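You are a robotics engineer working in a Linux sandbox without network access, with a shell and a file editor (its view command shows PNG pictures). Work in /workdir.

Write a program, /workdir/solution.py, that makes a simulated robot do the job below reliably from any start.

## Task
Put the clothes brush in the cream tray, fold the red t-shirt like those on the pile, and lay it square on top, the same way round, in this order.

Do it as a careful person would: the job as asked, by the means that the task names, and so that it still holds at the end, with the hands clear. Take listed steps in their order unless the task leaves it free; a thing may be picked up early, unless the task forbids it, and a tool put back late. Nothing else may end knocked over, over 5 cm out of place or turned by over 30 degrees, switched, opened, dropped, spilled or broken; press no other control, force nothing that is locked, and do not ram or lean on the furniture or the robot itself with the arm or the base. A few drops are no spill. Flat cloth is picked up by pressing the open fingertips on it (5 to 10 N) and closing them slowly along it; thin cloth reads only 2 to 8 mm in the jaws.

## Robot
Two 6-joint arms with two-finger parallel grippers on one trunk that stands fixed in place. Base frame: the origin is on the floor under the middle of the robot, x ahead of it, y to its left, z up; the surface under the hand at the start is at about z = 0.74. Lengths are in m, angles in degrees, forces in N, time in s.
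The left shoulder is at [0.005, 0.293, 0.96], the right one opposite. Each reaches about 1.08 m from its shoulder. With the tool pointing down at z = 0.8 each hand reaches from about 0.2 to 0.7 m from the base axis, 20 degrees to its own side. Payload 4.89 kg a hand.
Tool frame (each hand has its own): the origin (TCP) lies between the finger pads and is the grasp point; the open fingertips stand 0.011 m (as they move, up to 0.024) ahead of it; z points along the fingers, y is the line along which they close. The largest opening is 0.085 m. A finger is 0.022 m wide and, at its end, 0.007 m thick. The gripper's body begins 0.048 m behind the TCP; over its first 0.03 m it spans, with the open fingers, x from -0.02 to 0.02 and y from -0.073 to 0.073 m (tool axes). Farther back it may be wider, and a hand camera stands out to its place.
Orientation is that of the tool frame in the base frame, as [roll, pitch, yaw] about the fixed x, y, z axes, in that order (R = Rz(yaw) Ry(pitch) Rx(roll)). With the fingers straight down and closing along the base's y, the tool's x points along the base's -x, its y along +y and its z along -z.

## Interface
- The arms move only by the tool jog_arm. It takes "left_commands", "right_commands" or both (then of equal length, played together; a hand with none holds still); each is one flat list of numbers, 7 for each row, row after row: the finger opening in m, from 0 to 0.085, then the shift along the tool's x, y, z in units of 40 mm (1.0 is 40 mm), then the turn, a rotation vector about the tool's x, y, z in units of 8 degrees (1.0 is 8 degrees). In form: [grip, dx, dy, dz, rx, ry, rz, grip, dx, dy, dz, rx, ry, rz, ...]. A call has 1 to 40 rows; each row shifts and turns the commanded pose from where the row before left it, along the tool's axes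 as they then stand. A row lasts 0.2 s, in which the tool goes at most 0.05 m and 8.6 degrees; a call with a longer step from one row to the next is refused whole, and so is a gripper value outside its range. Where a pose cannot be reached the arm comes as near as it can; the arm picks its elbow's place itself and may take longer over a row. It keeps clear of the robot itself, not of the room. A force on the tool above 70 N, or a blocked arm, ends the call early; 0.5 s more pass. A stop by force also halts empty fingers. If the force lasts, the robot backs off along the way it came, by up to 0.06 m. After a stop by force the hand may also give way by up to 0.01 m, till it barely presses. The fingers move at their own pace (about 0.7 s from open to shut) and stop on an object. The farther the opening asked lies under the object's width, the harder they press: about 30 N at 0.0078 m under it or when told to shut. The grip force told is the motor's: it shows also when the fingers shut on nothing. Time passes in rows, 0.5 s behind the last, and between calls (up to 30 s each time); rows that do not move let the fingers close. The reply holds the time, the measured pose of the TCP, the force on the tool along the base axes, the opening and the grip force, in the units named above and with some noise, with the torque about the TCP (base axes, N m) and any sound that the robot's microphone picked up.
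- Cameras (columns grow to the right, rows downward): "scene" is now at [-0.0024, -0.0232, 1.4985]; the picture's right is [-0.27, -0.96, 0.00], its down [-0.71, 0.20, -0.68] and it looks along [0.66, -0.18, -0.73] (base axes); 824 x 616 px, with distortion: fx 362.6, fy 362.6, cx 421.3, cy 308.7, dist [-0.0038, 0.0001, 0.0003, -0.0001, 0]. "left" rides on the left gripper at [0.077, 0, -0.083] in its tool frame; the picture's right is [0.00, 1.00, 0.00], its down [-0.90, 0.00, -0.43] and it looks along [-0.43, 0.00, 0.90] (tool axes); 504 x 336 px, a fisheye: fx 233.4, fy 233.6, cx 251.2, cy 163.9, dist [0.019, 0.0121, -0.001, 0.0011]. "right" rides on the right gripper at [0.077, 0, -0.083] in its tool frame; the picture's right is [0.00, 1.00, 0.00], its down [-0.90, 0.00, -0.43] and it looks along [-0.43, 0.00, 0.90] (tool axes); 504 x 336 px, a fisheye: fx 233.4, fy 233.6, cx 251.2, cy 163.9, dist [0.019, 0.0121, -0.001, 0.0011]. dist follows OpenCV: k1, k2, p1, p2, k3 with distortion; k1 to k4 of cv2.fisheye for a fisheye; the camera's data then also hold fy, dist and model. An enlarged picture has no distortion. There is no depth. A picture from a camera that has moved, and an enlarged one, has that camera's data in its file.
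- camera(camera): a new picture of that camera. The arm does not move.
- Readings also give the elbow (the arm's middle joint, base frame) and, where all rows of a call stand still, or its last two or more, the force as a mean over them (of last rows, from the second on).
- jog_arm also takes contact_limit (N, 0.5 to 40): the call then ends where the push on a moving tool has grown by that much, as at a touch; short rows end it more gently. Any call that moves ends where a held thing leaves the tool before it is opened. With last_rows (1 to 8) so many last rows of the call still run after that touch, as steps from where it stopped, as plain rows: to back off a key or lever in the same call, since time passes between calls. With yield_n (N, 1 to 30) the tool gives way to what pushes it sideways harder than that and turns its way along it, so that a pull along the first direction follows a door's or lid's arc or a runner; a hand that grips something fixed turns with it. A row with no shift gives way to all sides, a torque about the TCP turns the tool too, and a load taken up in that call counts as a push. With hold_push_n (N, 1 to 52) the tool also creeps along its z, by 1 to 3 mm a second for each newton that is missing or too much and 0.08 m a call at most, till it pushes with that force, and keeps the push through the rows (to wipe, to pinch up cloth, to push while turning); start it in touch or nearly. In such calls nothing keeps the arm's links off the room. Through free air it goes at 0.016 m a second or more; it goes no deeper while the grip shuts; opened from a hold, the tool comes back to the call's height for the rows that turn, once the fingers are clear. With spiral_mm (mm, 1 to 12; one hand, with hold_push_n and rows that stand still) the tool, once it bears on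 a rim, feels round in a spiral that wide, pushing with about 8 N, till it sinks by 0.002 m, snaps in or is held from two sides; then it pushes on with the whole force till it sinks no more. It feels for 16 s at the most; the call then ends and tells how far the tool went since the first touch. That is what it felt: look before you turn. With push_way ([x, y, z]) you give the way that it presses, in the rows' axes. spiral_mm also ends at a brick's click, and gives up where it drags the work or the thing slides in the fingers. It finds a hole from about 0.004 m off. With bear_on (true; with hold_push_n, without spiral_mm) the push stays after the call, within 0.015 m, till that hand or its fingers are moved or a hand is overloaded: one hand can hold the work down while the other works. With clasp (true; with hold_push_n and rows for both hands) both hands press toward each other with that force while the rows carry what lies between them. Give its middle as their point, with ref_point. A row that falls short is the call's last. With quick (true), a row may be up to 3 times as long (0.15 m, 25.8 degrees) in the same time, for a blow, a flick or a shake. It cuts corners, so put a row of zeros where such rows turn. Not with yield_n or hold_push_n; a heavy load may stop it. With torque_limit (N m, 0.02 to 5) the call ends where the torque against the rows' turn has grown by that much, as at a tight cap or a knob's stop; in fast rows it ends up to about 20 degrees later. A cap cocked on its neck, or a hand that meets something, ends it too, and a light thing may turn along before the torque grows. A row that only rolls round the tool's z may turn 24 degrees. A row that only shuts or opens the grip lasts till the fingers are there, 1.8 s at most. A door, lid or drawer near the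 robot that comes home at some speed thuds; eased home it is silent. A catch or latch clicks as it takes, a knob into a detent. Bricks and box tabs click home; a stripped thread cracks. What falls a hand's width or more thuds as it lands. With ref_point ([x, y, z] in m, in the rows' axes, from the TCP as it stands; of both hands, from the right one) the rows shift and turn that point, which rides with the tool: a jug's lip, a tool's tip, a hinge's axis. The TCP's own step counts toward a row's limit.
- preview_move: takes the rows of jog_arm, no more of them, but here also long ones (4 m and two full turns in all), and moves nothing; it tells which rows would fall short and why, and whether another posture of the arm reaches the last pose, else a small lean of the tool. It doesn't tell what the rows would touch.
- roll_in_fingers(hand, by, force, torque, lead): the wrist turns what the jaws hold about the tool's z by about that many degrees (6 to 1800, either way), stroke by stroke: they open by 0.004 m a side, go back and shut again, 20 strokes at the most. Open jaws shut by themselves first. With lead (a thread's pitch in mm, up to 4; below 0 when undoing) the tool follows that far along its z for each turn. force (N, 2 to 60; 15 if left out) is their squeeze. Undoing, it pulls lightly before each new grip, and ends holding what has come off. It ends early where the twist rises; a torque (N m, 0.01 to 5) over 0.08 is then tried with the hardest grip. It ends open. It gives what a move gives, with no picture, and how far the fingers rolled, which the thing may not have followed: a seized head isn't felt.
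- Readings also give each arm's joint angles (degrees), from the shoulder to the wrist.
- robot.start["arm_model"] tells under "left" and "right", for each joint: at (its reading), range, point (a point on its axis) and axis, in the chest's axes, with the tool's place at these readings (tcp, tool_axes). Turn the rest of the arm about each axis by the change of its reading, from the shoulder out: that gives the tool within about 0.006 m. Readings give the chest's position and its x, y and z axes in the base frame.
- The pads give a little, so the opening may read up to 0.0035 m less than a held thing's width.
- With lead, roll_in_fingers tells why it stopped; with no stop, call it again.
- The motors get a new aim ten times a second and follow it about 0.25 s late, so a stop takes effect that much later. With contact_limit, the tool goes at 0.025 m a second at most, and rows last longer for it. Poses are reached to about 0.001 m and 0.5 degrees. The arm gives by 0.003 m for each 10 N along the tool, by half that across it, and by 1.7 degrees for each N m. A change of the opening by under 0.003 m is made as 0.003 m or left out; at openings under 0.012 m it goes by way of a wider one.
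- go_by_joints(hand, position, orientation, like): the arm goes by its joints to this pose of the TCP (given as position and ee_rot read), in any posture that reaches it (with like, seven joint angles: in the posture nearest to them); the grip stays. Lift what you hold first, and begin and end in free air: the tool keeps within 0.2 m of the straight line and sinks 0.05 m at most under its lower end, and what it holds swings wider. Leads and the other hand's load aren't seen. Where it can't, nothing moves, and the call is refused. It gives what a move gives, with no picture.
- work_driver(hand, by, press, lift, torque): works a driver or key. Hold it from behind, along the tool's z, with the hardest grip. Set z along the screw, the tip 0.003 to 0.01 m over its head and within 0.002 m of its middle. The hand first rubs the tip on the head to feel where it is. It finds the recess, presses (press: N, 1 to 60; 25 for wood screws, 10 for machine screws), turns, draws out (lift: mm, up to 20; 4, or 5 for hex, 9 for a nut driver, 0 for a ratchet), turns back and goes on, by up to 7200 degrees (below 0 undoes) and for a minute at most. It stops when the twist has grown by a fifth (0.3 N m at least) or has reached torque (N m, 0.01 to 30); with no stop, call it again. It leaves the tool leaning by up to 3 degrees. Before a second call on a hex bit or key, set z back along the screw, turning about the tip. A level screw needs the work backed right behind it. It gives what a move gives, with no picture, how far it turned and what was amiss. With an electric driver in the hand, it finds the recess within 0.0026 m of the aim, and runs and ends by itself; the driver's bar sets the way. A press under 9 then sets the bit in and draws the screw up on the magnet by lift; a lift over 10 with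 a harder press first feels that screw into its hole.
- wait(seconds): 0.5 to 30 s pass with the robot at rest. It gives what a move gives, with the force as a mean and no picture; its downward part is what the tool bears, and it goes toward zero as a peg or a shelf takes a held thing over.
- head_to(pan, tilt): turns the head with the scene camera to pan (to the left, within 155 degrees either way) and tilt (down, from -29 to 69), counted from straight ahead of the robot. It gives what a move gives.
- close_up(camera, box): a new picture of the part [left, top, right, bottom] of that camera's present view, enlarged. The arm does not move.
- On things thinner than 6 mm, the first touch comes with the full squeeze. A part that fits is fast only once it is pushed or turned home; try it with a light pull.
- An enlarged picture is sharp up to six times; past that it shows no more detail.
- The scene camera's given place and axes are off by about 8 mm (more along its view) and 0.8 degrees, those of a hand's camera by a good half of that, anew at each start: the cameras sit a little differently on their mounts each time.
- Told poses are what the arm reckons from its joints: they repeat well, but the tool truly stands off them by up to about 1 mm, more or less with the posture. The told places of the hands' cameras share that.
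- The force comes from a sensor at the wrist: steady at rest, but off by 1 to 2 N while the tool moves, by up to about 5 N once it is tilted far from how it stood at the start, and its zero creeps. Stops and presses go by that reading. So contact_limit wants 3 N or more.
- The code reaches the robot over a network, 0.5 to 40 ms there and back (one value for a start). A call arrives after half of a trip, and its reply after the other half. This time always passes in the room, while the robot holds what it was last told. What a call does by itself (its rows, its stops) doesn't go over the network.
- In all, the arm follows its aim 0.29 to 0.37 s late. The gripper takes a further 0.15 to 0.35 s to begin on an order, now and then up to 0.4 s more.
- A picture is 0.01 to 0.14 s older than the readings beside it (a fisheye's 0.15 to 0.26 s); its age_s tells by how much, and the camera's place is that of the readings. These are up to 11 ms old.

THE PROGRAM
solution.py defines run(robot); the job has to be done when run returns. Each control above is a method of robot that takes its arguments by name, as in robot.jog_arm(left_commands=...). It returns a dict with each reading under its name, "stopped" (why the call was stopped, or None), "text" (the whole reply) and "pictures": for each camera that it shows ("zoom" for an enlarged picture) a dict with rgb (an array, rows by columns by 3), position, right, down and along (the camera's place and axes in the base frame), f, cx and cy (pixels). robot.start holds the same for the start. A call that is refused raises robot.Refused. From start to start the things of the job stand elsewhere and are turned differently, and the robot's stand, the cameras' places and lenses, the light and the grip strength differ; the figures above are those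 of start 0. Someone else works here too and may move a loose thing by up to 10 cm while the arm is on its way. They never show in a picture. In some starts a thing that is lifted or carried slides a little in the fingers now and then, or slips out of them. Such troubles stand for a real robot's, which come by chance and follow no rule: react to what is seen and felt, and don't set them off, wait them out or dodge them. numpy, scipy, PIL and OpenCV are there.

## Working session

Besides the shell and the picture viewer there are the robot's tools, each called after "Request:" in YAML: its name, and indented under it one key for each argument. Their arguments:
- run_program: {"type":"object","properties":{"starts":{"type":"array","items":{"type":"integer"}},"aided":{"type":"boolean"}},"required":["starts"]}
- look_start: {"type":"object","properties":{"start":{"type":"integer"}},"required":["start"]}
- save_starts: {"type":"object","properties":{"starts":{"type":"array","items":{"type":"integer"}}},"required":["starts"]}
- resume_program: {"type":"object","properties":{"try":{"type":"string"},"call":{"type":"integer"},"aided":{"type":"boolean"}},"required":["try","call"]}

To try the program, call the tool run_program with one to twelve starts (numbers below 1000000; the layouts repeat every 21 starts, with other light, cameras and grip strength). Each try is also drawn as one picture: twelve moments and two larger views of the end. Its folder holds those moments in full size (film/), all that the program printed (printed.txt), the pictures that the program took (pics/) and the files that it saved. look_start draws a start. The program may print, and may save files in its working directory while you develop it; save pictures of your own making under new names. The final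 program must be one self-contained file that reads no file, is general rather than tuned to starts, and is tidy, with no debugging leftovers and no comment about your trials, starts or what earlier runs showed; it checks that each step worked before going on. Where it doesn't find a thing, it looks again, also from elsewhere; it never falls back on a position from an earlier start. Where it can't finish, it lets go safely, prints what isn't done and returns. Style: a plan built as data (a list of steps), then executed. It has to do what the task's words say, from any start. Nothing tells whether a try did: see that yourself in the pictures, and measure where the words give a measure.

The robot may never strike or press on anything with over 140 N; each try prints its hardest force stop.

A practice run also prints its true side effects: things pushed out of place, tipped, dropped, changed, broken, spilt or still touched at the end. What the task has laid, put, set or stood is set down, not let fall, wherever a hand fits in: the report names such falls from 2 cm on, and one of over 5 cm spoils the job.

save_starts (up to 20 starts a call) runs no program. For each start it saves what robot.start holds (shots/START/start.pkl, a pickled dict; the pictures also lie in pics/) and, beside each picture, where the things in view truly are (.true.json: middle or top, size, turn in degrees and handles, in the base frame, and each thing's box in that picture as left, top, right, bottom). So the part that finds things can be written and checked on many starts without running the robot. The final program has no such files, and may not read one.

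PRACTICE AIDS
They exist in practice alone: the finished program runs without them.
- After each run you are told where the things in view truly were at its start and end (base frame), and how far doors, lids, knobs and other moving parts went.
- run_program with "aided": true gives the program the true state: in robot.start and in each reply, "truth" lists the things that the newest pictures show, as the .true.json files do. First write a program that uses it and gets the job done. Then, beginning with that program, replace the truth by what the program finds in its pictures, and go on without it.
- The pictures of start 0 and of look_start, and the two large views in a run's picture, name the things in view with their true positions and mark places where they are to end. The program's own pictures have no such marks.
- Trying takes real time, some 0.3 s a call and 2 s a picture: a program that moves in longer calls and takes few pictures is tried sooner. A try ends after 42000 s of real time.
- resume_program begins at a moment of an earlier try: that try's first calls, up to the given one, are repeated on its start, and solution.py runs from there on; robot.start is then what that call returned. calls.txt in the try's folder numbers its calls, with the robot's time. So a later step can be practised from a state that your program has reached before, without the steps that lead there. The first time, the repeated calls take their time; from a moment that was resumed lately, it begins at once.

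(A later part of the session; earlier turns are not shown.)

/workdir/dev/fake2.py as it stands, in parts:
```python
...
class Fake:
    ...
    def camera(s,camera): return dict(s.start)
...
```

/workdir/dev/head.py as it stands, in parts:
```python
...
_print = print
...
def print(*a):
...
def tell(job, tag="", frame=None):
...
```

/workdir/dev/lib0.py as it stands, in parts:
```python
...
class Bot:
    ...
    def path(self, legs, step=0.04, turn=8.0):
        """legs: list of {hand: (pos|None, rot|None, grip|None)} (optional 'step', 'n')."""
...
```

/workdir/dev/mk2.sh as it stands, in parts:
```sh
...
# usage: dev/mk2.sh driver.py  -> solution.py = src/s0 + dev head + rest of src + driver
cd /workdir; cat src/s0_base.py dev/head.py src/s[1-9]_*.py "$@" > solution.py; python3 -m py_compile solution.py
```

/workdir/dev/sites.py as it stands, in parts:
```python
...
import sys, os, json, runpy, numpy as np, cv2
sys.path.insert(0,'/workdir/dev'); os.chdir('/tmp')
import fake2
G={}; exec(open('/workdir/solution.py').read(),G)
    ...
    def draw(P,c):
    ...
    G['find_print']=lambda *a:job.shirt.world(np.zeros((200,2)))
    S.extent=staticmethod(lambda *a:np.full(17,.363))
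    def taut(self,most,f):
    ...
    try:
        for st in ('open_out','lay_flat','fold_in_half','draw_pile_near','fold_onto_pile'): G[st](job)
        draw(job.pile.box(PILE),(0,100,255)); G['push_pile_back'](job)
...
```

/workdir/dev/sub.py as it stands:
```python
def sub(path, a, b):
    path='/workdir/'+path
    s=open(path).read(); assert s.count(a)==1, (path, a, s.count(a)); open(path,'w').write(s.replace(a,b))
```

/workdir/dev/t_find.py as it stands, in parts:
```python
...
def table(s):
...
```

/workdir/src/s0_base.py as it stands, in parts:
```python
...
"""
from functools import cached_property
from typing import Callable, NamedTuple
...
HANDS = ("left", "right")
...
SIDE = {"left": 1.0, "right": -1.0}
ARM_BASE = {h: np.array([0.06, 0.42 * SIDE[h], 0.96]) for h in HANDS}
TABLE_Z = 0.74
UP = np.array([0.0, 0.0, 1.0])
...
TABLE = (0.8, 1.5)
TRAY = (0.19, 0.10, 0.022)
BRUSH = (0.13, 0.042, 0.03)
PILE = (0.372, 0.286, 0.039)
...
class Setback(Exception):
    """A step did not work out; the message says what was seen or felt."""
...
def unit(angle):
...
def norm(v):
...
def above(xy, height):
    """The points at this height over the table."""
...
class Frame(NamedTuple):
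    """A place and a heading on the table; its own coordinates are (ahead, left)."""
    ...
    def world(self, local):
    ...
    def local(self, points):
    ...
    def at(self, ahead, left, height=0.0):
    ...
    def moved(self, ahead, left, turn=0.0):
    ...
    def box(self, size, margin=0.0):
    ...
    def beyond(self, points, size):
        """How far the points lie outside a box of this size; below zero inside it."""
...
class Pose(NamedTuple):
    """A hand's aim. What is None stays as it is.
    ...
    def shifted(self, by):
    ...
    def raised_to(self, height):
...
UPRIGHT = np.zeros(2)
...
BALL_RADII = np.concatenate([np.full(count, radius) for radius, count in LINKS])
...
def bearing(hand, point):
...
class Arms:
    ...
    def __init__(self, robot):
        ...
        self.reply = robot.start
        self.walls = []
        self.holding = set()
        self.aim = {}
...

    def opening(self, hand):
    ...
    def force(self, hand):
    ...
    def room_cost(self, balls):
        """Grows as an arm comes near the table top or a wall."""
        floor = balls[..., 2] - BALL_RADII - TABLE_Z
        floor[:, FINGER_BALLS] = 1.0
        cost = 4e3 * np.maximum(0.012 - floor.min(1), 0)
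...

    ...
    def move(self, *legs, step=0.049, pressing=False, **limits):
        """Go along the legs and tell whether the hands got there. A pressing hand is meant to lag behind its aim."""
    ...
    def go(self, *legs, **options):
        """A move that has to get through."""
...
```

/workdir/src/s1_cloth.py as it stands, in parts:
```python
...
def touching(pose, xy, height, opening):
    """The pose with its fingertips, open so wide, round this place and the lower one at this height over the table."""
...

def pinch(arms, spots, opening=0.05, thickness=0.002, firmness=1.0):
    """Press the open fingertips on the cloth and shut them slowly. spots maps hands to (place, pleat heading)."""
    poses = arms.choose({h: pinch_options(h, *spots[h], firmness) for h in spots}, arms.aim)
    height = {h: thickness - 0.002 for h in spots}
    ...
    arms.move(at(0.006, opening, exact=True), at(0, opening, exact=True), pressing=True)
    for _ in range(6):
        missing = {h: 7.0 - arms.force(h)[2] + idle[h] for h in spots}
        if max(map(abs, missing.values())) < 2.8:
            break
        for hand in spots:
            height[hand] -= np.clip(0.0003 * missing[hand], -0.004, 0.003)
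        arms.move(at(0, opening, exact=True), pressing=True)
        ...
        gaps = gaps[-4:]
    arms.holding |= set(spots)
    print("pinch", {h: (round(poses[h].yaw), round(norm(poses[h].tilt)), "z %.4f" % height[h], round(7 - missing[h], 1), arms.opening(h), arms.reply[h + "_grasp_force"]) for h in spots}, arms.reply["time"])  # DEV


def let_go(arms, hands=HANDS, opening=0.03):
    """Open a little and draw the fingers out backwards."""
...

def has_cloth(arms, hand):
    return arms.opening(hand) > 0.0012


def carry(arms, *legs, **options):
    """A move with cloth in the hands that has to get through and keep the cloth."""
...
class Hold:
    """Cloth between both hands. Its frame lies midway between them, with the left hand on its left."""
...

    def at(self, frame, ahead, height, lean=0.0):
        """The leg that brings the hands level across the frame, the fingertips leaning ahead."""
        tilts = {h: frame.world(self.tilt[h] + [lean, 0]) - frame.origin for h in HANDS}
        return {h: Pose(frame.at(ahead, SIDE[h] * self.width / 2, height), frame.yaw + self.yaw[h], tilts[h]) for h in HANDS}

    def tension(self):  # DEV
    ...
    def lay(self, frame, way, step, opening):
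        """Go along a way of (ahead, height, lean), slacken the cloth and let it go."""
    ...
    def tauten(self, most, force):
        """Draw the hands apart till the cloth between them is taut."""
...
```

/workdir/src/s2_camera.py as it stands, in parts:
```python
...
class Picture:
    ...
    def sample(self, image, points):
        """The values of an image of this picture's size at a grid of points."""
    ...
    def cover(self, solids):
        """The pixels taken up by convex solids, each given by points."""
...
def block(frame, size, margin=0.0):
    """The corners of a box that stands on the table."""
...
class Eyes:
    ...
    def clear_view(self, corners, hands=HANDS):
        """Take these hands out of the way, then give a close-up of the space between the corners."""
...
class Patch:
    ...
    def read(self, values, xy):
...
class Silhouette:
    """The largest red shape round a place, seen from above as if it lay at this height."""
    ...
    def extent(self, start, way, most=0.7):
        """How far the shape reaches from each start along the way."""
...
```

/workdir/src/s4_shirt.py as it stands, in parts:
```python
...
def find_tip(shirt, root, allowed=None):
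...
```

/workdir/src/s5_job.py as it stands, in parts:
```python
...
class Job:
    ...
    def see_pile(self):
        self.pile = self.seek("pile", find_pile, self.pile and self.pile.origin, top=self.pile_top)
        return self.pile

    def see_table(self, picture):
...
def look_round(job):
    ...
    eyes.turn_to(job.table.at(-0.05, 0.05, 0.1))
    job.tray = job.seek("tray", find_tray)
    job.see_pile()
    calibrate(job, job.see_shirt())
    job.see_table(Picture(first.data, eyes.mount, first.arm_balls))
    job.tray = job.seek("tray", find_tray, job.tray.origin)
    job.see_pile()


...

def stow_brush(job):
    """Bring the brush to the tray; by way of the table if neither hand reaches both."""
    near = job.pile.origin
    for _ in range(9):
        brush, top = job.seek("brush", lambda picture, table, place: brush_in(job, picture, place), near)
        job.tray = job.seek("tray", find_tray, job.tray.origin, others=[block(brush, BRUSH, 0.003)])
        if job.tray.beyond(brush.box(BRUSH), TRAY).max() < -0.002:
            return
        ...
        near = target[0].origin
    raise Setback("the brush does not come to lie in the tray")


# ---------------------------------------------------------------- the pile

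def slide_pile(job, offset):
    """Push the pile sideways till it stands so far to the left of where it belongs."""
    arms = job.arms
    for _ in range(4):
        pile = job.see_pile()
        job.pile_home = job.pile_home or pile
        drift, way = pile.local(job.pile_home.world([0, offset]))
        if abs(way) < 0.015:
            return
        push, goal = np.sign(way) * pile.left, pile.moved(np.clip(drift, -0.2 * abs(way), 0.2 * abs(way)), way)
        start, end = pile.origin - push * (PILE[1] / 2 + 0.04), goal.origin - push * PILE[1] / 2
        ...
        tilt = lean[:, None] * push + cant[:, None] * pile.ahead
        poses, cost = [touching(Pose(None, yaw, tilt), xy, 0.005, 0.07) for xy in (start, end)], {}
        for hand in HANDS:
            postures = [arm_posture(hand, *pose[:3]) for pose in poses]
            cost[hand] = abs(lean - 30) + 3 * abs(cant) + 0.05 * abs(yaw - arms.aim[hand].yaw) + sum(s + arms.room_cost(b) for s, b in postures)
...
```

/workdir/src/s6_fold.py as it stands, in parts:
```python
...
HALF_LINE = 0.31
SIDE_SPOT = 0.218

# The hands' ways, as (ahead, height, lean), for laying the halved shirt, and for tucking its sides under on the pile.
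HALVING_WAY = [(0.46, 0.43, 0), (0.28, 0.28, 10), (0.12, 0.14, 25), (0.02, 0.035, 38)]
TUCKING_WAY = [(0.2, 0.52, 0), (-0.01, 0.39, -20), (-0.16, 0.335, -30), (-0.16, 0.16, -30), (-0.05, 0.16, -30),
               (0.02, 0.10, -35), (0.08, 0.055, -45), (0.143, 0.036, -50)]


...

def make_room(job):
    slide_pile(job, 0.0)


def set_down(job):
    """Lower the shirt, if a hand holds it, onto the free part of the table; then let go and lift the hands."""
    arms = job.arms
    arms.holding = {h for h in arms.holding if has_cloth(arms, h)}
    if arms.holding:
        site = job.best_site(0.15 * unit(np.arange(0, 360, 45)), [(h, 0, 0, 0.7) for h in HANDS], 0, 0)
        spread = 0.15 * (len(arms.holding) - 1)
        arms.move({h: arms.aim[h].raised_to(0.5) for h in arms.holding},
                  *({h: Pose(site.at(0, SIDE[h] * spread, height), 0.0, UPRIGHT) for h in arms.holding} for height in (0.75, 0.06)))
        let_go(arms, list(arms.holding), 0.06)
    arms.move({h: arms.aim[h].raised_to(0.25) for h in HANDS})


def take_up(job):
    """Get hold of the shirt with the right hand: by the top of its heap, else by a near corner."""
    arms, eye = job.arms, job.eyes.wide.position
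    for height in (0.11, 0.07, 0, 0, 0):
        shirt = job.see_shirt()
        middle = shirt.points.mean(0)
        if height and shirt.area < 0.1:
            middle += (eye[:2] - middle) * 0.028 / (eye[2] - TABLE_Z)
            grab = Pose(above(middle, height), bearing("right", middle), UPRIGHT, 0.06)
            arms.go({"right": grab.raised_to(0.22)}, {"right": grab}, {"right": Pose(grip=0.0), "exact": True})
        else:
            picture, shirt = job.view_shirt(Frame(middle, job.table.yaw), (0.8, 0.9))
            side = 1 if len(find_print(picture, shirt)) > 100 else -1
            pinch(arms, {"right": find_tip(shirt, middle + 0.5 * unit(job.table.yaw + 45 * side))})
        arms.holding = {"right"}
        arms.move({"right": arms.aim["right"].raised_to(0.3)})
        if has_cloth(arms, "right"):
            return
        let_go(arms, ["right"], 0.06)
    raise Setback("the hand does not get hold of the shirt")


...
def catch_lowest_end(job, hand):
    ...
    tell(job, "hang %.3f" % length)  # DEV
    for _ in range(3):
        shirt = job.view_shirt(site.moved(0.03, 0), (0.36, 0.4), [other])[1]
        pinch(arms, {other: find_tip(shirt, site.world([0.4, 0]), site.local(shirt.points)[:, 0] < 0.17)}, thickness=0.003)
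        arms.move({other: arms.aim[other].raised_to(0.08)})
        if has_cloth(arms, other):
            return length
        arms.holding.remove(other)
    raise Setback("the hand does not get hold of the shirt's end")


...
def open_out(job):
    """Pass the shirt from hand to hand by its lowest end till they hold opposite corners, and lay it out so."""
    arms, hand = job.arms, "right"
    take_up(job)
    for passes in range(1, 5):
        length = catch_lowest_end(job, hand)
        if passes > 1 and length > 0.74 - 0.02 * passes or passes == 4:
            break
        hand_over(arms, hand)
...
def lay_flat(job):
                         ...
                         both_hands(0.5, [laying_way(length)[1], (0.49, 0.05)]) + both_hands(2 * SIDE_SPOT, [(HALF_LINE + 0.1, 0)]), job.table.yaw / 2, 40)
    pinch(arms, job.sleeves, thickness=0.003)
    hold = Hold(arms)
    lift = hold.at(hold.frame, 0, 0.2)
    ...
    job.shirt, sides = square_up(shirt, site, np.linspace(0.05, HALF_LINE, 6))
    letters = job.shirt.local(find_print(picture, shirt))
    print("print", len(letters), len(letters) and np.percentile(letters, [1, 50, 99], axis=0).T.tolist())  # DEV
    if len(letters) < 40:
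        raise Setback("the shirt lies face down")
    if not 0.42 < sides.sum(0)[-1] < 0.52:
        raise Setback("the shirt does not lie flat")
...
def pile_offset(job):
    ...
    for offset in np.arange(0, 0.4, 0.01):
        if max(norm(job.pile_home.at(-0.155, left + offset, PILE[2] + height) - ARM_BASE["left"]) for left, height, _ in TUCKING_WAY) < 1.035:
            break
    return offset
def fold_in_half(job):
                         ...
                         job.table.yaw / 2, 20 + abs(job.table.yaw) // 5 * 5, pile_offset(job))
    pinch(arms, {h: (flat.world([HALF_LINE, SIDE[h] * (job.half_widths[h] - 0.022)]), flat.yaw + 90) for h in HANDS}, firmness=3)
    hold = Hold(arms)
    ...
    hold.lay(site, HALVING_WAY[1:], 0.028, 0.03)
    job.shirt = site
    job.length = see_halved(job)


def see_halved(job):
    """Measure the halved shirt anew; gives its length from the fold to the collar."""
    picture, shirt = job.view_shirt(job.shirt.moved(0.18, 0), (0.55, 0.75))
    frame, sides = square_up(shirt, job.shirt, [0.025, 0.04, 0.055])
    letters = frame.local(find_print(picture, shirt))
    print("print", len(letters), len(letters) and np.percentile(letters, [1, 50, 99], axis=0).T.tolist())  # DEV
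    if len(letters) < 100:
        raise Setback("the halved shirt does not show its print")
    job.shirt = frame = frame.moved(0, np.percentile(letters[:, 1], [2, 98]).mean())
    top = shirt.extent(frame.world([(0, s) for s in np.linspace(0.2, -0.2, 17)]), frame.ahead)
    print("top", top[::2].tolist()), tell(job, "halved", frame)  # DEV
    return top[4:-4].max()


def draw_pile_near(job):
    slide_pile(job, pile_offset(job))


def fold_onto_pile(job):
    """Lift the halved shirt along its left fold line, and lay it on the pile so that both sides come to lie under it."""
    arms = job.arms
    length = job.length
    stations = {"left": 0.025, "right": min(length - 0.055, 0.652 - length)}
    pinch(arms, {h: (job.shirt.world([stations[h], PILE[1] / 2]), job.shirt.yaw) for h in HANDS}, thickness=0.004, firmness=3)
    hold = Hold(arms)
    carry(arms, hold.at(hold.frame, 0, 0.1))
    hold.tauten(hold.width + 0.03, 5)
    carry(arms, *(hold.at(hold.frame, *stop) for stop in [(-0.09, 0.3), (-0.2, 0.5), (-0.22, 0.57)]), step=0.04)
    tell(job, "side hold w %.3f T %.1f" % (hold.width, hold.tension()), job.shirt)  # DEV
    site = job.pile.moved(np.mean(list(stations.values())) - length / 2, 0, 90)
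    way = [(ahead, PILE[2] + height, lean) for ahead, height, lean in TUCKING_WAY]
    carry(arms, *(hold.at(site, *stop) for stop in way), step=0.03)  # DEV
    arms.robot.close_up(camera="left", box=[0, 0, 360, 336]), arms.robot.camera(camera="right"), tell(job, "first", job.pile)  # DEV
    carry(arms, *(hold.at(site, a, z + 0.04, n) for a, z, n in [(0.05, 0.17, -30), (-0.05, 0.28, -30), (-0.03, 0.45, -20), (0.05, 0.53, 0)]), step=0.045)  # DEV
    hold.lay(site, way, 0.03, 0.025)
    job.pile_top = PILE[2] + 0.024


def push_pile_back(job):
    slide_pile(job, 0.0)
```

View /tmp/m.png

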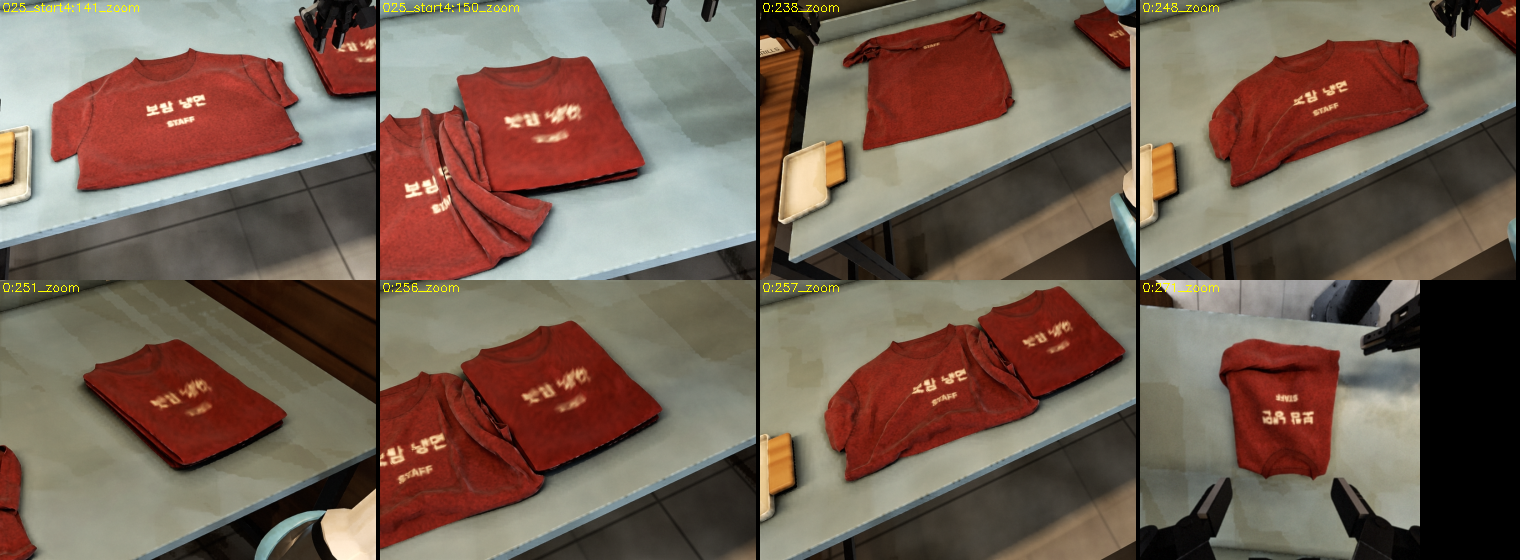

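```bash
cd /workdir && cat > /tmp/ed.py <<'EOF'
import sys; sys.path.insert(0,'/workdir/dev')
from sub import sub
# ---- arms: things as obstacles
sub('src/s0_base.py','''        self.walls = []
''','''        self.walls, self.things = [], {}
''')
sub('src/s0_base.py','''        """Grows as an arm comes near the table top or a wall."""
        floor = balls[..., 2] - BALL_RADII - TABLE_Z
''','''        """Grows as an arm comes near the table top, a thing on it or a wall."""
        floor = balls[..., 2] - BALL_RADII - TABLE_Z
        for size, frame in self.things.items():
            floor -= max(size[2], 0.035) * (frame.beyond(balls, size) < BALL_RADII + 0.01)
''')
sub('src/s0_base.py','from functools import','from collections import Counter\nfrom functools import')
# ---- pinch
sub('src/s1_cloth.py','''def pinch(arms, spots, opening=0.05, thickness=0.002, firmness=1.0):
    """Press the open fingertips on the cloth and shut them slowly. spots maps hands to (place, pleat heading)."""
''','''def press_and_shut(arms, spots, thickness, firmness, opening=0.05):
    """Press the open fingertips on the cloth and shut them slowly."""
''')
sub('src/s1_cloth.py','''        missing = {h: 7.0 - arms.force(h)[2] + idle[h] for h in spots}
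        if max(map(abs, missing.values())) < 2.8:
''','''        missing = {h: 7.5 - arms.force(h)[2] + idle[h] for h in spots}
        if max(map(abs, missing.values())) < 2.3:
''')
sub('src/s1_cloth.py','''    for _ in range(6):
        missing''','''    for _ in range(8):
        missing''')
sub('src/s1_cloth.py','np.clip(0.0003 * missing[hand], -0.004, 0.003)','np.clip(0.00033 * missing[hand], -0.004, 0.003)')
sub('src/s1_cloth.py','''    arms.holding |= set(spots)
    print("pinch", {h: (round(poses[h].yaw), round(norm(poses[h].tilt)), "z %.4f" % height[h], round(7 - missing[h], 1), arms.opening(h), arms.reply[h + "_grasp_force"]) for h in spots}, arms.reply["time"])  # DEV
''','''    print("pinch", {h: (round(poses[h].yaw), round(norm(poses[h].tilt)), "z %.4f" % height[h], round(7.5 - missing[h], 1), arms.opening(h), arms.reply[h + "_grasp_force"]) for h in spots}, arms.reply["time"])  # DEV


def has_cloth(arms, hand):
    return arms.opening(hand) > 0.0012


def pinch(arms, spots, thickness=0.002, firmness=1.0):
    """Pinch the cloth up a little; again where a hand comes up empty. spots maps hands to (place, pleat heading)."""
    for _ in range(3):
        press_and_shut(arms, spots, thickness, firmness)
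        arms.move(dict({h: arms.aim[h].shifted(0.025 * UP) for h in spots}, exact=True))
        print("   lifted", {h: (arms.opening(h), arms.reply[h + "_grasp_force"]) for h in spots})  # DEV
        arms.holding |= {h for h in spots if has_cloth(arms, h)}
        spots = {h: spot for h, spot in spots.items() if h not in arms.holding}
        if not spots:
            return
    raise Setback("the fingers do not get hold of the cloth")
''')
sub('src/s1_cloth.py','''def has_cloth(arms, hand):
    return arms.opening(hand) > 0.0012


def carry(''','''def carry(''')
sub('src/s1_cloth.py','''    def at(self, frame, ahead, height, lean=0.0):''','''    def at(self, frame, ahead, height, lean=0.0, left=0.0):''')
sub('src/s1_cloth.py','frame.at(ahead, SIDE[h] * self.width / 2, height)','frame.at(ahead, left + SIDE[h] * self.width / 2, height)')
# ---- job
sub('src/s5_job.py','''        self.pile = self.seek("pile", find_pile, self.pile and self.pile.origin, top=self.pile_top)
        return self.pile
''','''        self.pile = self.arms.things[PILE] = self.seek("pile", find_pile, self.pile and self.pile.origin, top=self.pile_top)

    def see_tray(self, others=()):
        self.tray = self.arms.things[TRAY] = self.seek("tray", find_tray, self.tray and self.tray.origin, others=others)
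''')
sub('src/s5_job.py','''    job.tray = job.seek("tray", find_tray)
''','''    job.see_tray()
''')
sub('src/s5_job.py','''    job.tray = job.seek("tray", find_tray, job.tray.origin)
    job.see_pile()
''','''    job.see_tray()
    job.see_pile()
''')
sub('src/s5_job.py','''        job.tray = job.seek("tray", find_tray, job.tray.origin, others=[block(brush, BRUSH, 0.003)])
''','''        job.see_tray([block(brush, BRUSH, 0.003)])
''')
sub('src/s5_job.py','''        pile = job.see_pile()
        job.pile_home = job.pile_home or pile
        drift, way = pile.local(job.pile_home.world([0, offset]))
        if abs(way) < 0.015:
            return
''','''        job.see_pile()
        pile = job.pile
        drift, way = pile.local(job.pile_home.world([0, offset]))
        if abs(way) < tolerance:
            return
''')
sub('src/s5_job.py','def slide_pile(job, offset):','def slide_pile(job, offset, tolerance):')
sub('src/s5_job.py','''        poses, cost = [touching(Pose(None, yaw, tilt), xy, 0.005, 0.07) for xy in (start, end)], {}
''','''        poses, cost = [touching(Pose(None, yaw, tilt), xy, 0.005, 0.07) for xy in (start, end)], {}
        del arms.things[PILE]
''')
sub('src/s5_job.py','''def stow_brush(job):
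    """Bring the brush to the tray; by way of the table if neither hand reaches both."""
    near = job.pile.origin
    for _ in range(9):
        brush, top = job.seek("brush", lambda picture, table, place: brush_in(job, picture, place), near)
''','''def stow_brush(job):
    """Bring the brush to the tray; by way of the table if neither hand reaches both."""
    near = job.pile.origin
    for _ in range(9):
        brush, top = job.seek("brush", lambda picture, table, place: brush_in(job, picture, place), near)
''')
sub('src/s5_job.py','''    raise Setback("the brush does not come to lie in the tray")
''','''    raise Setback("the brush does not come to lie in the tray")


def check_brush(job):
    brush = find_brush(job.eyes.clear_view(block(job.tray, TRAY, 0.14)), job.table, BRUSH[2], job.tray.origin)
    if brush is not None and job.tray.beyond(brush.origin, TRAY) > 0:
        stow_brush(job)
''')
# ---- fold
sub('src/s6_fold.py','''# The hands' ways, as (ahead, height, lean), for laying the halved shirt, and for tucking its sides under on the pile.
HALVING_WAY = [(0.46, 0.43, 0), (0.28, 0.28, 10), (0.12, 0.14, 25), (0.02, 0.035, 38)]
TUCKING_WAY = [(0.2, 0.52, 0), (-0.01, 0.39, -20), (-0.16, 0.335, -30), (-0.16, 0.16, -30), (-0.05, 0.16, -30),
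               (0.02, 0.10, -35), (0.08, 0.055, -45), (0.143, 0.036, -50)]
''','''# The hands' way, as (ahead, height, lean), for laying the halved shirt down toward the robot.
HALVING_WAY = [(0.46, 0.43, 0), (0.28, 0.28, 10), (0.12, 0.14, 25), (0.02, 0.035, 38)]

# Their way across the pile, as (ahead, height, lean, left): out, dragging the lower side flat, and back in an arc
# that lays the body over it while the upper side trails under.
TUCKING_WAY = [(0.3, 0.56, 0, -0.015), (0.1, 0.37, -20, -0.015), (-0.21, 0.34, -30, -0.015),
               (-0.115, 0.315, -30, -0.01), (0.005, 0.21, -35, -0.005), (0.09, 0.12, -45, 0), (0.152, 0.075, -50, 0)]
''')
sub('src/s6_fold.py','''SIDE_SPOT = 0.218
''','''SIDE_LINE = 0.15
SIDE_SPOT = 0.218
''')
sub('src/s6_fold.py','''def make_room(job):
    slide_pile(job, 0.0)


def set_down(job):
    """Lower the shirt, if a hand holds it, onto the free part of the table; then let go and lift the hands."""
    arms = job.arms
    arms.holding = {h for h in arms.holding if has_cloth(arms, h)}
    if arms.holding:
        site = job.best_site(0.15 * unit(np.arange(0, 360, 45)), [(h, 0, 0, 0.7) for h in HANDS], 0, 0)
        spread = 0.15 * (len(arms.holding) - 1)
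        arms.move({h: arms.aim[h].raised_to(0.5) for h in arms.holding},
                  *({h: Pose(site.at(0, SIDE[h] * spread, height), 0.0, UPRIGHT) for h in arms.holding} for height in (0.75, 0.06)))
        let_go(arms, list(arms.holding), 0.06)
    arms.move({h: arms.aim[h].raised_to(0.25) for h in HANDS})


def take_up(job):
    """Get hold of the shirt with the right hand: by the top of its heap, else by a near corner."""
    arms, eye = job.arms, job.eyes.wide.position
    for height in (0.11, 0.07, 0, 0, 0):
        shirt = job.see_shirt()
        middle = shirt.points.mean(0)
        if height and shirt.area < 0.1:
            middle += (eye[:2] - middle) * 0.028 / (eye[2] - TABLE_Z)
            grab = Pose(above(middle, height), bearing("right", middle), UPRIGHT, 0.06)
            arms.go({"right": grab.raised_to(0.22)}, {"right": grab}, {"right": Pose(grip=0.0), "exact": True})
        else:
            picture, shirt = job.view_shirt(Frame(middle, job.table.yaw), (0.8, 0.9))
            side = 1 if len(find_print(picture, shirt)) > 100 else -1
            pinch(arms, {"right": find_tip(shirt, middle + 0.5 * unit(job.table.yaw + 45 * side))})
        arms.holding = {"right"}
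        arms.move({"right": arms.aim["right"].raised_to(0.3)})
        if has_cloth(arms, "right"):
            return
        let_go(arms, ["right"], 0.06)
    raise Setback("the hand does not get hold of the shirt")
''','''def free_hands(job):
    """After a setback: one hand keeps the shirt if it has it, and what else is held is let go."""
    arms = job.arms
    keeping = [h for h in HANDS if h in arms.holding and has_cloth(arms, h)][:1]
    let_go(arms, [h for h in HANDS if h not in keeping], 0.06)
    arms.move({h: arms.aim[h].raised_to(0.25) for h in HANDS})


def set_down(job):
    """Lower the shirt, if a hand holds it, onto the free part of the table."""
    arms = job.arms
    for hand in list(arms.holding):
        site = job.best_site(0.15 * unit(np.arange(0, 360, 45)), [(h, 0, 0, 0.7) for h in HANDS], 0, 0)
        high = Pose(site.at(0, 0, 0.75), bearing(hand, site.origin), UPRIGHT)
        arms.move({hand: arms.aim[hand].raised_to(0.5)}, {hand: high}, {hand: high._replace(pos=site.at(0, 0, 0.06))})
        let_go(arms, [hand], 0.06)


def make_room(job):
    """Push the pile away from the tray if the shirt would not fit between them."""
    if job.pile_home is None:
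        job.see_pile()
        job.pile_home = job.pile
    set_down(job)
    pile, tray = (job.table.local(corners)[:, 1] for corners in (job.pile_home.box(PILE), job.tray.box(TRAY)))
    gap, spare = tray.min() - pile.max(), pile.min() + TABLE[1] / 2 - 0.12
    slide_pile(job, -min(0.69 - gap, spare) if gap < 0.63 else 0.0, 0.03)


def take_up(job):
    """Get hold of the shirt with the right hand: by the top of its heap, else by the side that is to lie on the right."""
    arms, eye = job.arms, job.eyes.wide.position
    if job.pile_top > PILE[2]:
        pinch(arms, {"right": (job.pile.world([0.125, -0.07]), job.pile.yaw)}, thickness=PILE[2] + 0.008)
        job.pile_top = PILE[2]
        return
    for height in (0.11, 0.07, None):
        shirt = job.see_shirt()
        middle = shirt.points.mean(0)
        if height is None or shirt.area > 0.1:
            break
        middle += (eye[:2] - middle) * 0.028 / (eye[2] - TABLE_Z)
        grab = Pose(above(middle, height), bearing("right", middle), UPRIGHT, 0.06)
        arms.go({"right": grab.raised_to(0.22)}, {"right": grab}, {"right": Pose(grip=0.0), "exact": True})
        arms.move({"right": arms.aim["right"].raised_to(0.3)})
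        print("grab", height, "area %.3f" % shirt.area, arms.opening("right"), arms.reply["time"])  # DEV
        if has_cloth(arms, "right"):
            arms.holding.add("right")
            return
    picture, shirt = job.view_shirt(Frame(middle, job.table.yaw), (0.8, 0.9))
    side = 1 if len(find_print(picture, shirt)) > 10 else -1
    pinch(arms, {"right": find_tip(shirt, middle + 0.5 * unit(job.table.yaw + 45 * side))})
''')
sub('src/s6_fold.py','''    for _ in range(3):
        shirt = job.view_shirt(site.moved(0.03, 0), (0.36, 0.4), [other])[1]
        pinch(arms, {other: find_tip(shirt, site.world([0.4, 0]), site.local(shirt.points)[:, 0] < 0.17)}, thickness=0.003)
        arms.move({other: arms.aim[other].raised_to(0.08)})
        if has_cloth(arms, other):
            return length
        arms.holding.remove(other)
    raise Setback("the hand does not get hold of the shirt's end")
''','''    shirt = job.view_shirt(site.moved(0.03, 0), (0.36, 0.4), [other])[1]
    pinch(arms, {other: find_tip(shirt, site.world([0.4, 0]), site.local(shirt.points)[:, 0] < 0.17)})
    return length
''')
sub('src/s6_fold.py','''    arms, hand = job.arms, "right"
    take_up(job)
    for passes in range(1, 5):
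        length = catch_lowest_end(job, hand)
        if passes > 1 and length > 0.74 - 0.02 * passes or passes == 4:
''','''    arms = job.arms
    if not arms.holding:
        take_up(job)
    (hand,) = arms.holding
    for long_enough in (np.inf, 0.68, 0.66, 0.0):
        length = catch_lowest_end(job, hand)
        if length > long_enough:
''')
sub('src/s6_fold.py','''    pinch(arms, job.sleeves, thickness=0.003)
''','''    pinch(arms, job.sleeves, thickness=0.0015)
''')
sub('src/s6_fold.py','''    if len(letters) < 40:
        raise Setback("the shirt lies face down")
''','')
sub('src/s6_fold.py','''    letters = job.shirt.local(find_print(picture, shirt))
''','''    letters = job.shirt.local(find_print(picture, shirt))  # DEV
''')
sub('src/s6_fold.py','''        if max(norm(job.pile_home.at(-0.155, left + offset, PILE[2] + height) - ARM_BASE["left"]) for left, height, _ in TUCKING_WAY) < 1.035:
''','''        if max(norm(job.pile_home.at(-0.145, left + offset, height) - ARM_BASE["left"]) for left, height, *_ in TUCKING_WAY) < 1.04:
''')
sub('src/s6_fold.py','''flat.yaw + 90) for h in HANDS}, firmness=3)''','''flat.yaw + 90) for h in HANDS}, thickness=0.0007, firmness=3)''')
sub('src/s6_fold.py','''    job.shirt = site
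    job.length = see_halved(job)


def see_halved(job):
    """Measure the halved shirt anew; gives its length from the fold to the collar."""
    picture, shirt = job.view_shirt(job.shirt.moved(0.18, 0), (0.55, 0.75))
    frame, sides = square_up(shirt, job.shirt, [0.025, 0.04, 0.055])
''','''    job.shirt = site


def check_halved(job):
    """Measure the halved shirt: its middle line by the print, and its length from the fold to the collar."""
    picture, shirt = job.view_shirt(job.shirt.moved(0.18, 0), (0.55, 0.75))
    frame = square_up(shirt, job.shirt, [0.025, 0.04, 0.055])[0]
''')
sub('src/s6_fold.py','''        raise Setback("the halved shirt does not show its print")
    job.shirt = frame = frame.moved(0, np.percentile(letters[:, 1], [2, 98]).mean())
    top = shirt.extent(frame.world([(0, s) for s in np.linspace(0.2, -0.2, 17)]), frame.ahead)
    print("top", top[::2].tolist()), tell(job, "halved", frame)  # DEV
    return top[4:-4].max()


def draw_pile_near(job):
    slide_pile(job, pile_offset(job))
''','''        raise Setback("the shirt's print is not on top")
    job.shirt = frame = frame.moved(0, np.percentile(letters[:, 1], [2, 98]).mean())
    across = np.linspace(-0.15, 0.15, 13)
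    lengths = shirt.extent(frame.world([(0, s) for s in across]), frame.ahead) + np.interp(abs(across), [0, 0.07, 0.15], [0.01, 0, 0.028])
    job.length = np.median(lengths)
    print("length %.3f" % job.length, lengths - job.length), tell(job, "halved", frame)  # DEV
    if abs(job.length - PILE[0]) > 0.022 or np.ptp(lengths) > 0.04:
        raise Setback("the halved shirt is askew, or not as long as those on the pile")


def draw_pile_near(job):
    slide_pile(job, pile_offset(job), 0.015)
''')
s=open('/workdir/src/s6_fold.py').read()
s=s[:s.index('def fold_onto_pile')]+'''def fold_onto_pile(job):
    """Lift the halved shirt along its left fold line, and lay it on the pile so that both sides come to lie under it."""
    arms, length = job.arms, job.length
    stations = {"left": 0.025, "right": min(length - 0.055, 0.652 - length)}
    pinch(arms, {h: (job.shirt.world([stations[h], SIDE_LINE]), job.shirt.yaw) for h in HANDS}, thickness=0.0035, firmness=3)
    hold = Hold(arms)
    carry(arms, hold.at(hold.frame, 0, 0.1))
    hold.tauten(hold.width + 0.03, 5)
    site = job.pile.moved(np.mean(list(stations.values())) - length / 2, 0, 90)
    carry(arms, hold.at(hold.frame, -0.09, 0.3), hold.at(hold.frame, -0.12, 0.5), hold.at(site, *TUCKING_WAY[0]), step=0.04)
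    tell(job, "side hold w %.3f T %.1f" % (hold.width, hold.tension()), job.shirt)  # DEV
    carry(arms, *(hold.at(site, *stop) for stop in TUCKING_WAY[1:3]), step=0.035)
    tell(job, "turn", job.pile)  # DEV
    hold.lay(site, TUCKING_WAY[3:], 0.03, 0.025)
    job.pile_top = PILE[2] + 0.022


def check_fold(job):
    """The print has to show square in the middle of the pile, and no cloth beside the pile."""
    picture = job.eyes.clear_view(block(job.pile, PILE, 0.1))
    shirt = Silhouette(picture, job.pile.origin, height=job.pile_top, half=0.35)
    letters = job.pile.local(find_print(picture, shirt, job.pile_top))
    if len(letters) < 300:
        raise Setback("the shirt's print does not show on top")
    low, high = np.percentile(letters, [2, 98], axis=0)
    beside = picture.red & ~picture.cover([block(job.pile, (*PILE[:2], job.pile_top), 0.027)])
    overhang = (shirt.mask & (picture.sample(beside, above(shirt.patch.xy, job.pile_top)) > 0.5)).sum() * shirt.patch.cell ** 2
    print("check", len(letters), low, high, "overhang %.5f" % overhang)  # DEV
    if overhang > 0.0005 or abs(low[1] + high[1]) / 2 > 0.025 or abs(high[0] - 0.02) > 0.03:
        raise Setback("the shirt does not lie square on the pile")


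def push_pile_back(job):
    if job.pile_home is not None:
        slide_pile(job, 0.0, 0.015)
'''
open('/workdir/src/s6_fold.py','w').write(s)
EOF
python3 /tmp/ed.py
cat > src/s7_plan.py <<'EOF'


# ---------------------------------------------------------------- the plan

class Step(NamedTuple):
    """What is to be done and how; from which step on to try again after a setback (None: from this one), and how often."""
    aim: str
    do: Callable
    again: Callable = None
    tries: int = 3


PLAN = [
    Step("find the table, the tray and the pile", look_round),
    Step("put the brush in the tray", stow_brush),
    Step("make room beside the pile", make_room),
    Step("open the shirt out", open_out, tries=8),
    Step("lay the shirt flat", lay_flat, again=open_out, tries=6),
    Step("fold the shirt in half", fold_in_half, again=open_out, tries=6),
    Step("get the halved shirt straight and face up", check_halved, again=open_out, tries=6),
    Step("see that the brush is still in the tray", check_brush),
    Step("bring the pile within reach of both hands", draw_pile_near),
    Step("fold the shirt's sides under and lay it on the pile", fold_onto_pile, again=make_room, tries=5),
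    Step("get the shirt square on the pile", check_fold, again=make_room, tries=4),
]
TIDYING_UP = [Step("push the pile back to its place", push_pile_back)]


def carry_out(job, steps):
    """Do the steps in their order. If one uses up its tries, let go and give those that are not done."""
    index, setbacks = 0, Counter()
    while index < len(steps):
        step = steps[index]
        print("==", step.do.__name__, job.arms.reply["time"])  # DEV
        try:
            step.do(job)
            index += 1
        except Setback as setback:
            print(f"Could not {step.aim}: {setback}.")
            _print("SETBACK", step.do.__name__, setback), tell(job, "failed")  # DEV
            free_hands(job)
            setbacks[step] += 1
            if setbacks.total() >= MOST_SETBACKS:  # DEV
                setbacks[step] = step.tries  # DEV
            if setbacks[step] == step.tries:
                set_down(job)
                break
            index = [s.do for s in steps].index(step.again or step.do)
    return steps[index:]


def run(robot):
    job = Job(robot)
    not_done = carry_out(job, PLAN) + carry_out(job, TIDYING_UP)
    if not_done:
        print("Not done:", "; ".join(step.aim for step in not_done) + ".")
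    else:
        print("The brush is in the tray, and the shirt lies folded on the pile.")
EOF
cat > dev/e19.py <<'EOF'


def top_view(job):
    pile = job.pile
    job.eyes.clear_view(block(pile, PILE, 0.1))
    T = job.arms.robot.camera(camera="scene").get("truth", [])
    for t in T:
        if t["name"] == "folded red t-shirt" and t["centre"][2] > 0.76:
            pile = Frame(np.array(t["centre"][:2]), t["yaw"] + 90)
    print("true pile", pile, "mine", job.pile)
    tell(job, "end", pile)


PLAN.insert(-1, Step("photo", top_view))
MOST_SETBACKS = 2
EOF
sh dev/mk2.sh dev/e19.py
python3 - <<'EOF'
import sys; sys.path.insert(0,'/workdir/dev')
from sub import sub
sub('dev/sites.py',"for st in ('open_out','lay_flat','fold_in_half','draw_pile_near','fold_onto_pile'): G[st](job)","job.arms.things[TRAY]=job.tray; G['make_room'](job); draw(job.pile.box(PILE),(255,150,150))\n        for st in ('open_out','lay_flat','fold_in_half','check_halved','draw_pile_near','fold_onto_pile'): G[st](job)")
sub('dev/sites.py',"np.full(17,.363)","np.full(13,.363)")
EOF
python3 dev/sites.py 0 1 2 3 4 5 6 8 9 10 11 12 13 14 15 16 17 18 19 | sed 's/|hang//g; s/|diag|diag//; s/|sleeve|flat//; s/|half|halved//; s/push //g; s/ight//g'
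```

```text
0 t 143 site 2|site 24|site 33|site 25|site 61|r 0.390 -83.5 5.0 cost 29|side|!!{'reach': 1}|turn|r -0.390 -83.5 30.0 cost 4 {}
1 t 134 site 16|site 11|site 111|site 47|site 108|r 0.160 89.5 10.0 cost 23|side|turn|r -0.160 -90.5 30.0 cost 4 {}
2 t 139 site 10|site 2|site 23|site 14|site 35|r 0.040 84.5 10.0 cost 23|side|turn|left -0.040 -95.5 30.0 cost 4 {}
3 t 147 r -0.138 82.5 30.0 cost 4|site 3|site 12|site 20|site 21|site 35|r 0.318 82.5 25.0 cost 13|side|turn|r -0.180 82.5 30.0 cost 4 {}
4 t 140 site 12|site 14|site 48|site 48|site 64|r 0.370 89.5 20.0 cost 17|!!{'reach': 1}|side|turn|r -0.370 89.5 0.0 cost 42 {}
5 t 121 site 10|site 1|site 23|site 12|site 41|side|turn {}
6 t 144 r -0.121 82.5 30.0 cost 4|site 16|site 19|site 82|site 129|site 112|r 0.241 82.5 20.0 cost 14|side|turn|r -0.120 -97.5 30.0 cost 4 {}
8 t 136 site 8|site 7|site 26|site 20|site 59|r 0.180 93.5 30.0 cost 4|side|turn|left -0.180 -86.5 30.0 cost 4 {}
9 t 137 site 10|site 8|site 17|site 29|site 48|r 0.230 72.5 5.0 cost 28|!!{'reach': 1}|side|turn|r -0.230 -107.5 0.0 cost 44 {}
10 t 144 r -0.066 81.5 30.0 cost 8|site 14|site 12|site 45|site 41|site 55|r 0.296 81.5 15.0 cost 19|!!{'reach': 2}|side|!!{'reach': 2}|turn|r -0.230 -98.5 0.0 cost 72 {}
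11 t 138 site 20|site 13|site 182|site 164|site 206|r 0.300 -66.5 0.0 cost 80|side|turn|r -0.300 -66.5 30.0 cost 4 {}
12 t 145 r -0.185 -70.5 30.0 cost 4|site 11|site 1|site 55|site 22|site 108|r 0.185 109.5 0.0 cost 34|side|turn {}
13 t 143 r -0.105 74.5 30.0 cost 4|site 6|site 10|site 18|site 29|site 39|r 0.305 74.5 15.0 cost 18|side|turn|r -0.200 -105.5 0.0 cost 34 {}
14 t 145 r -0.169 76.5 30.0 cost 4|site 4|site 4|site 17|site 3|site 23|r 0.209 76.5 25.0 cost 8|side|turn|left -0.040 -103.5 30.0 cost 4 {}
15 t 147 r -0.072 -84.5 30.0 cost 4|site 6|site 5|site 19|site 14|site 35|r 0.232 95.5 15.0 cost 19|side|turn|left -0.160 -84.5 30.0 cost 4 {}
16 t 149 r -0.110 -87.5 30.0 cost 4|site 7|site 11|site 23|site 30|site 46|r 0.360 92.5 20.0 cost 14|side|turn|r -0.250 92.5 25.0 cost 10 {}
17 t 139 left -0.099 -85.5 30.0 cost 4|site 25|site 8|site 80|site 87|site 186|r 0.099 94.5 10.0 cost 23|side|turn {}
18 t 139 site 13|site 12|site 67|site 42|site 87|r 0.220 99.5 0.0 cost 34|side|turn|r -0.220 99.5 30.0 cost 4 {}
19 t 137 site 7|site 4|site 20|site 6|site 34|r 0.130 87.5 30.0 cost 3|side|turn|r -0.130 87.5 30.0 cost 4 {}
```

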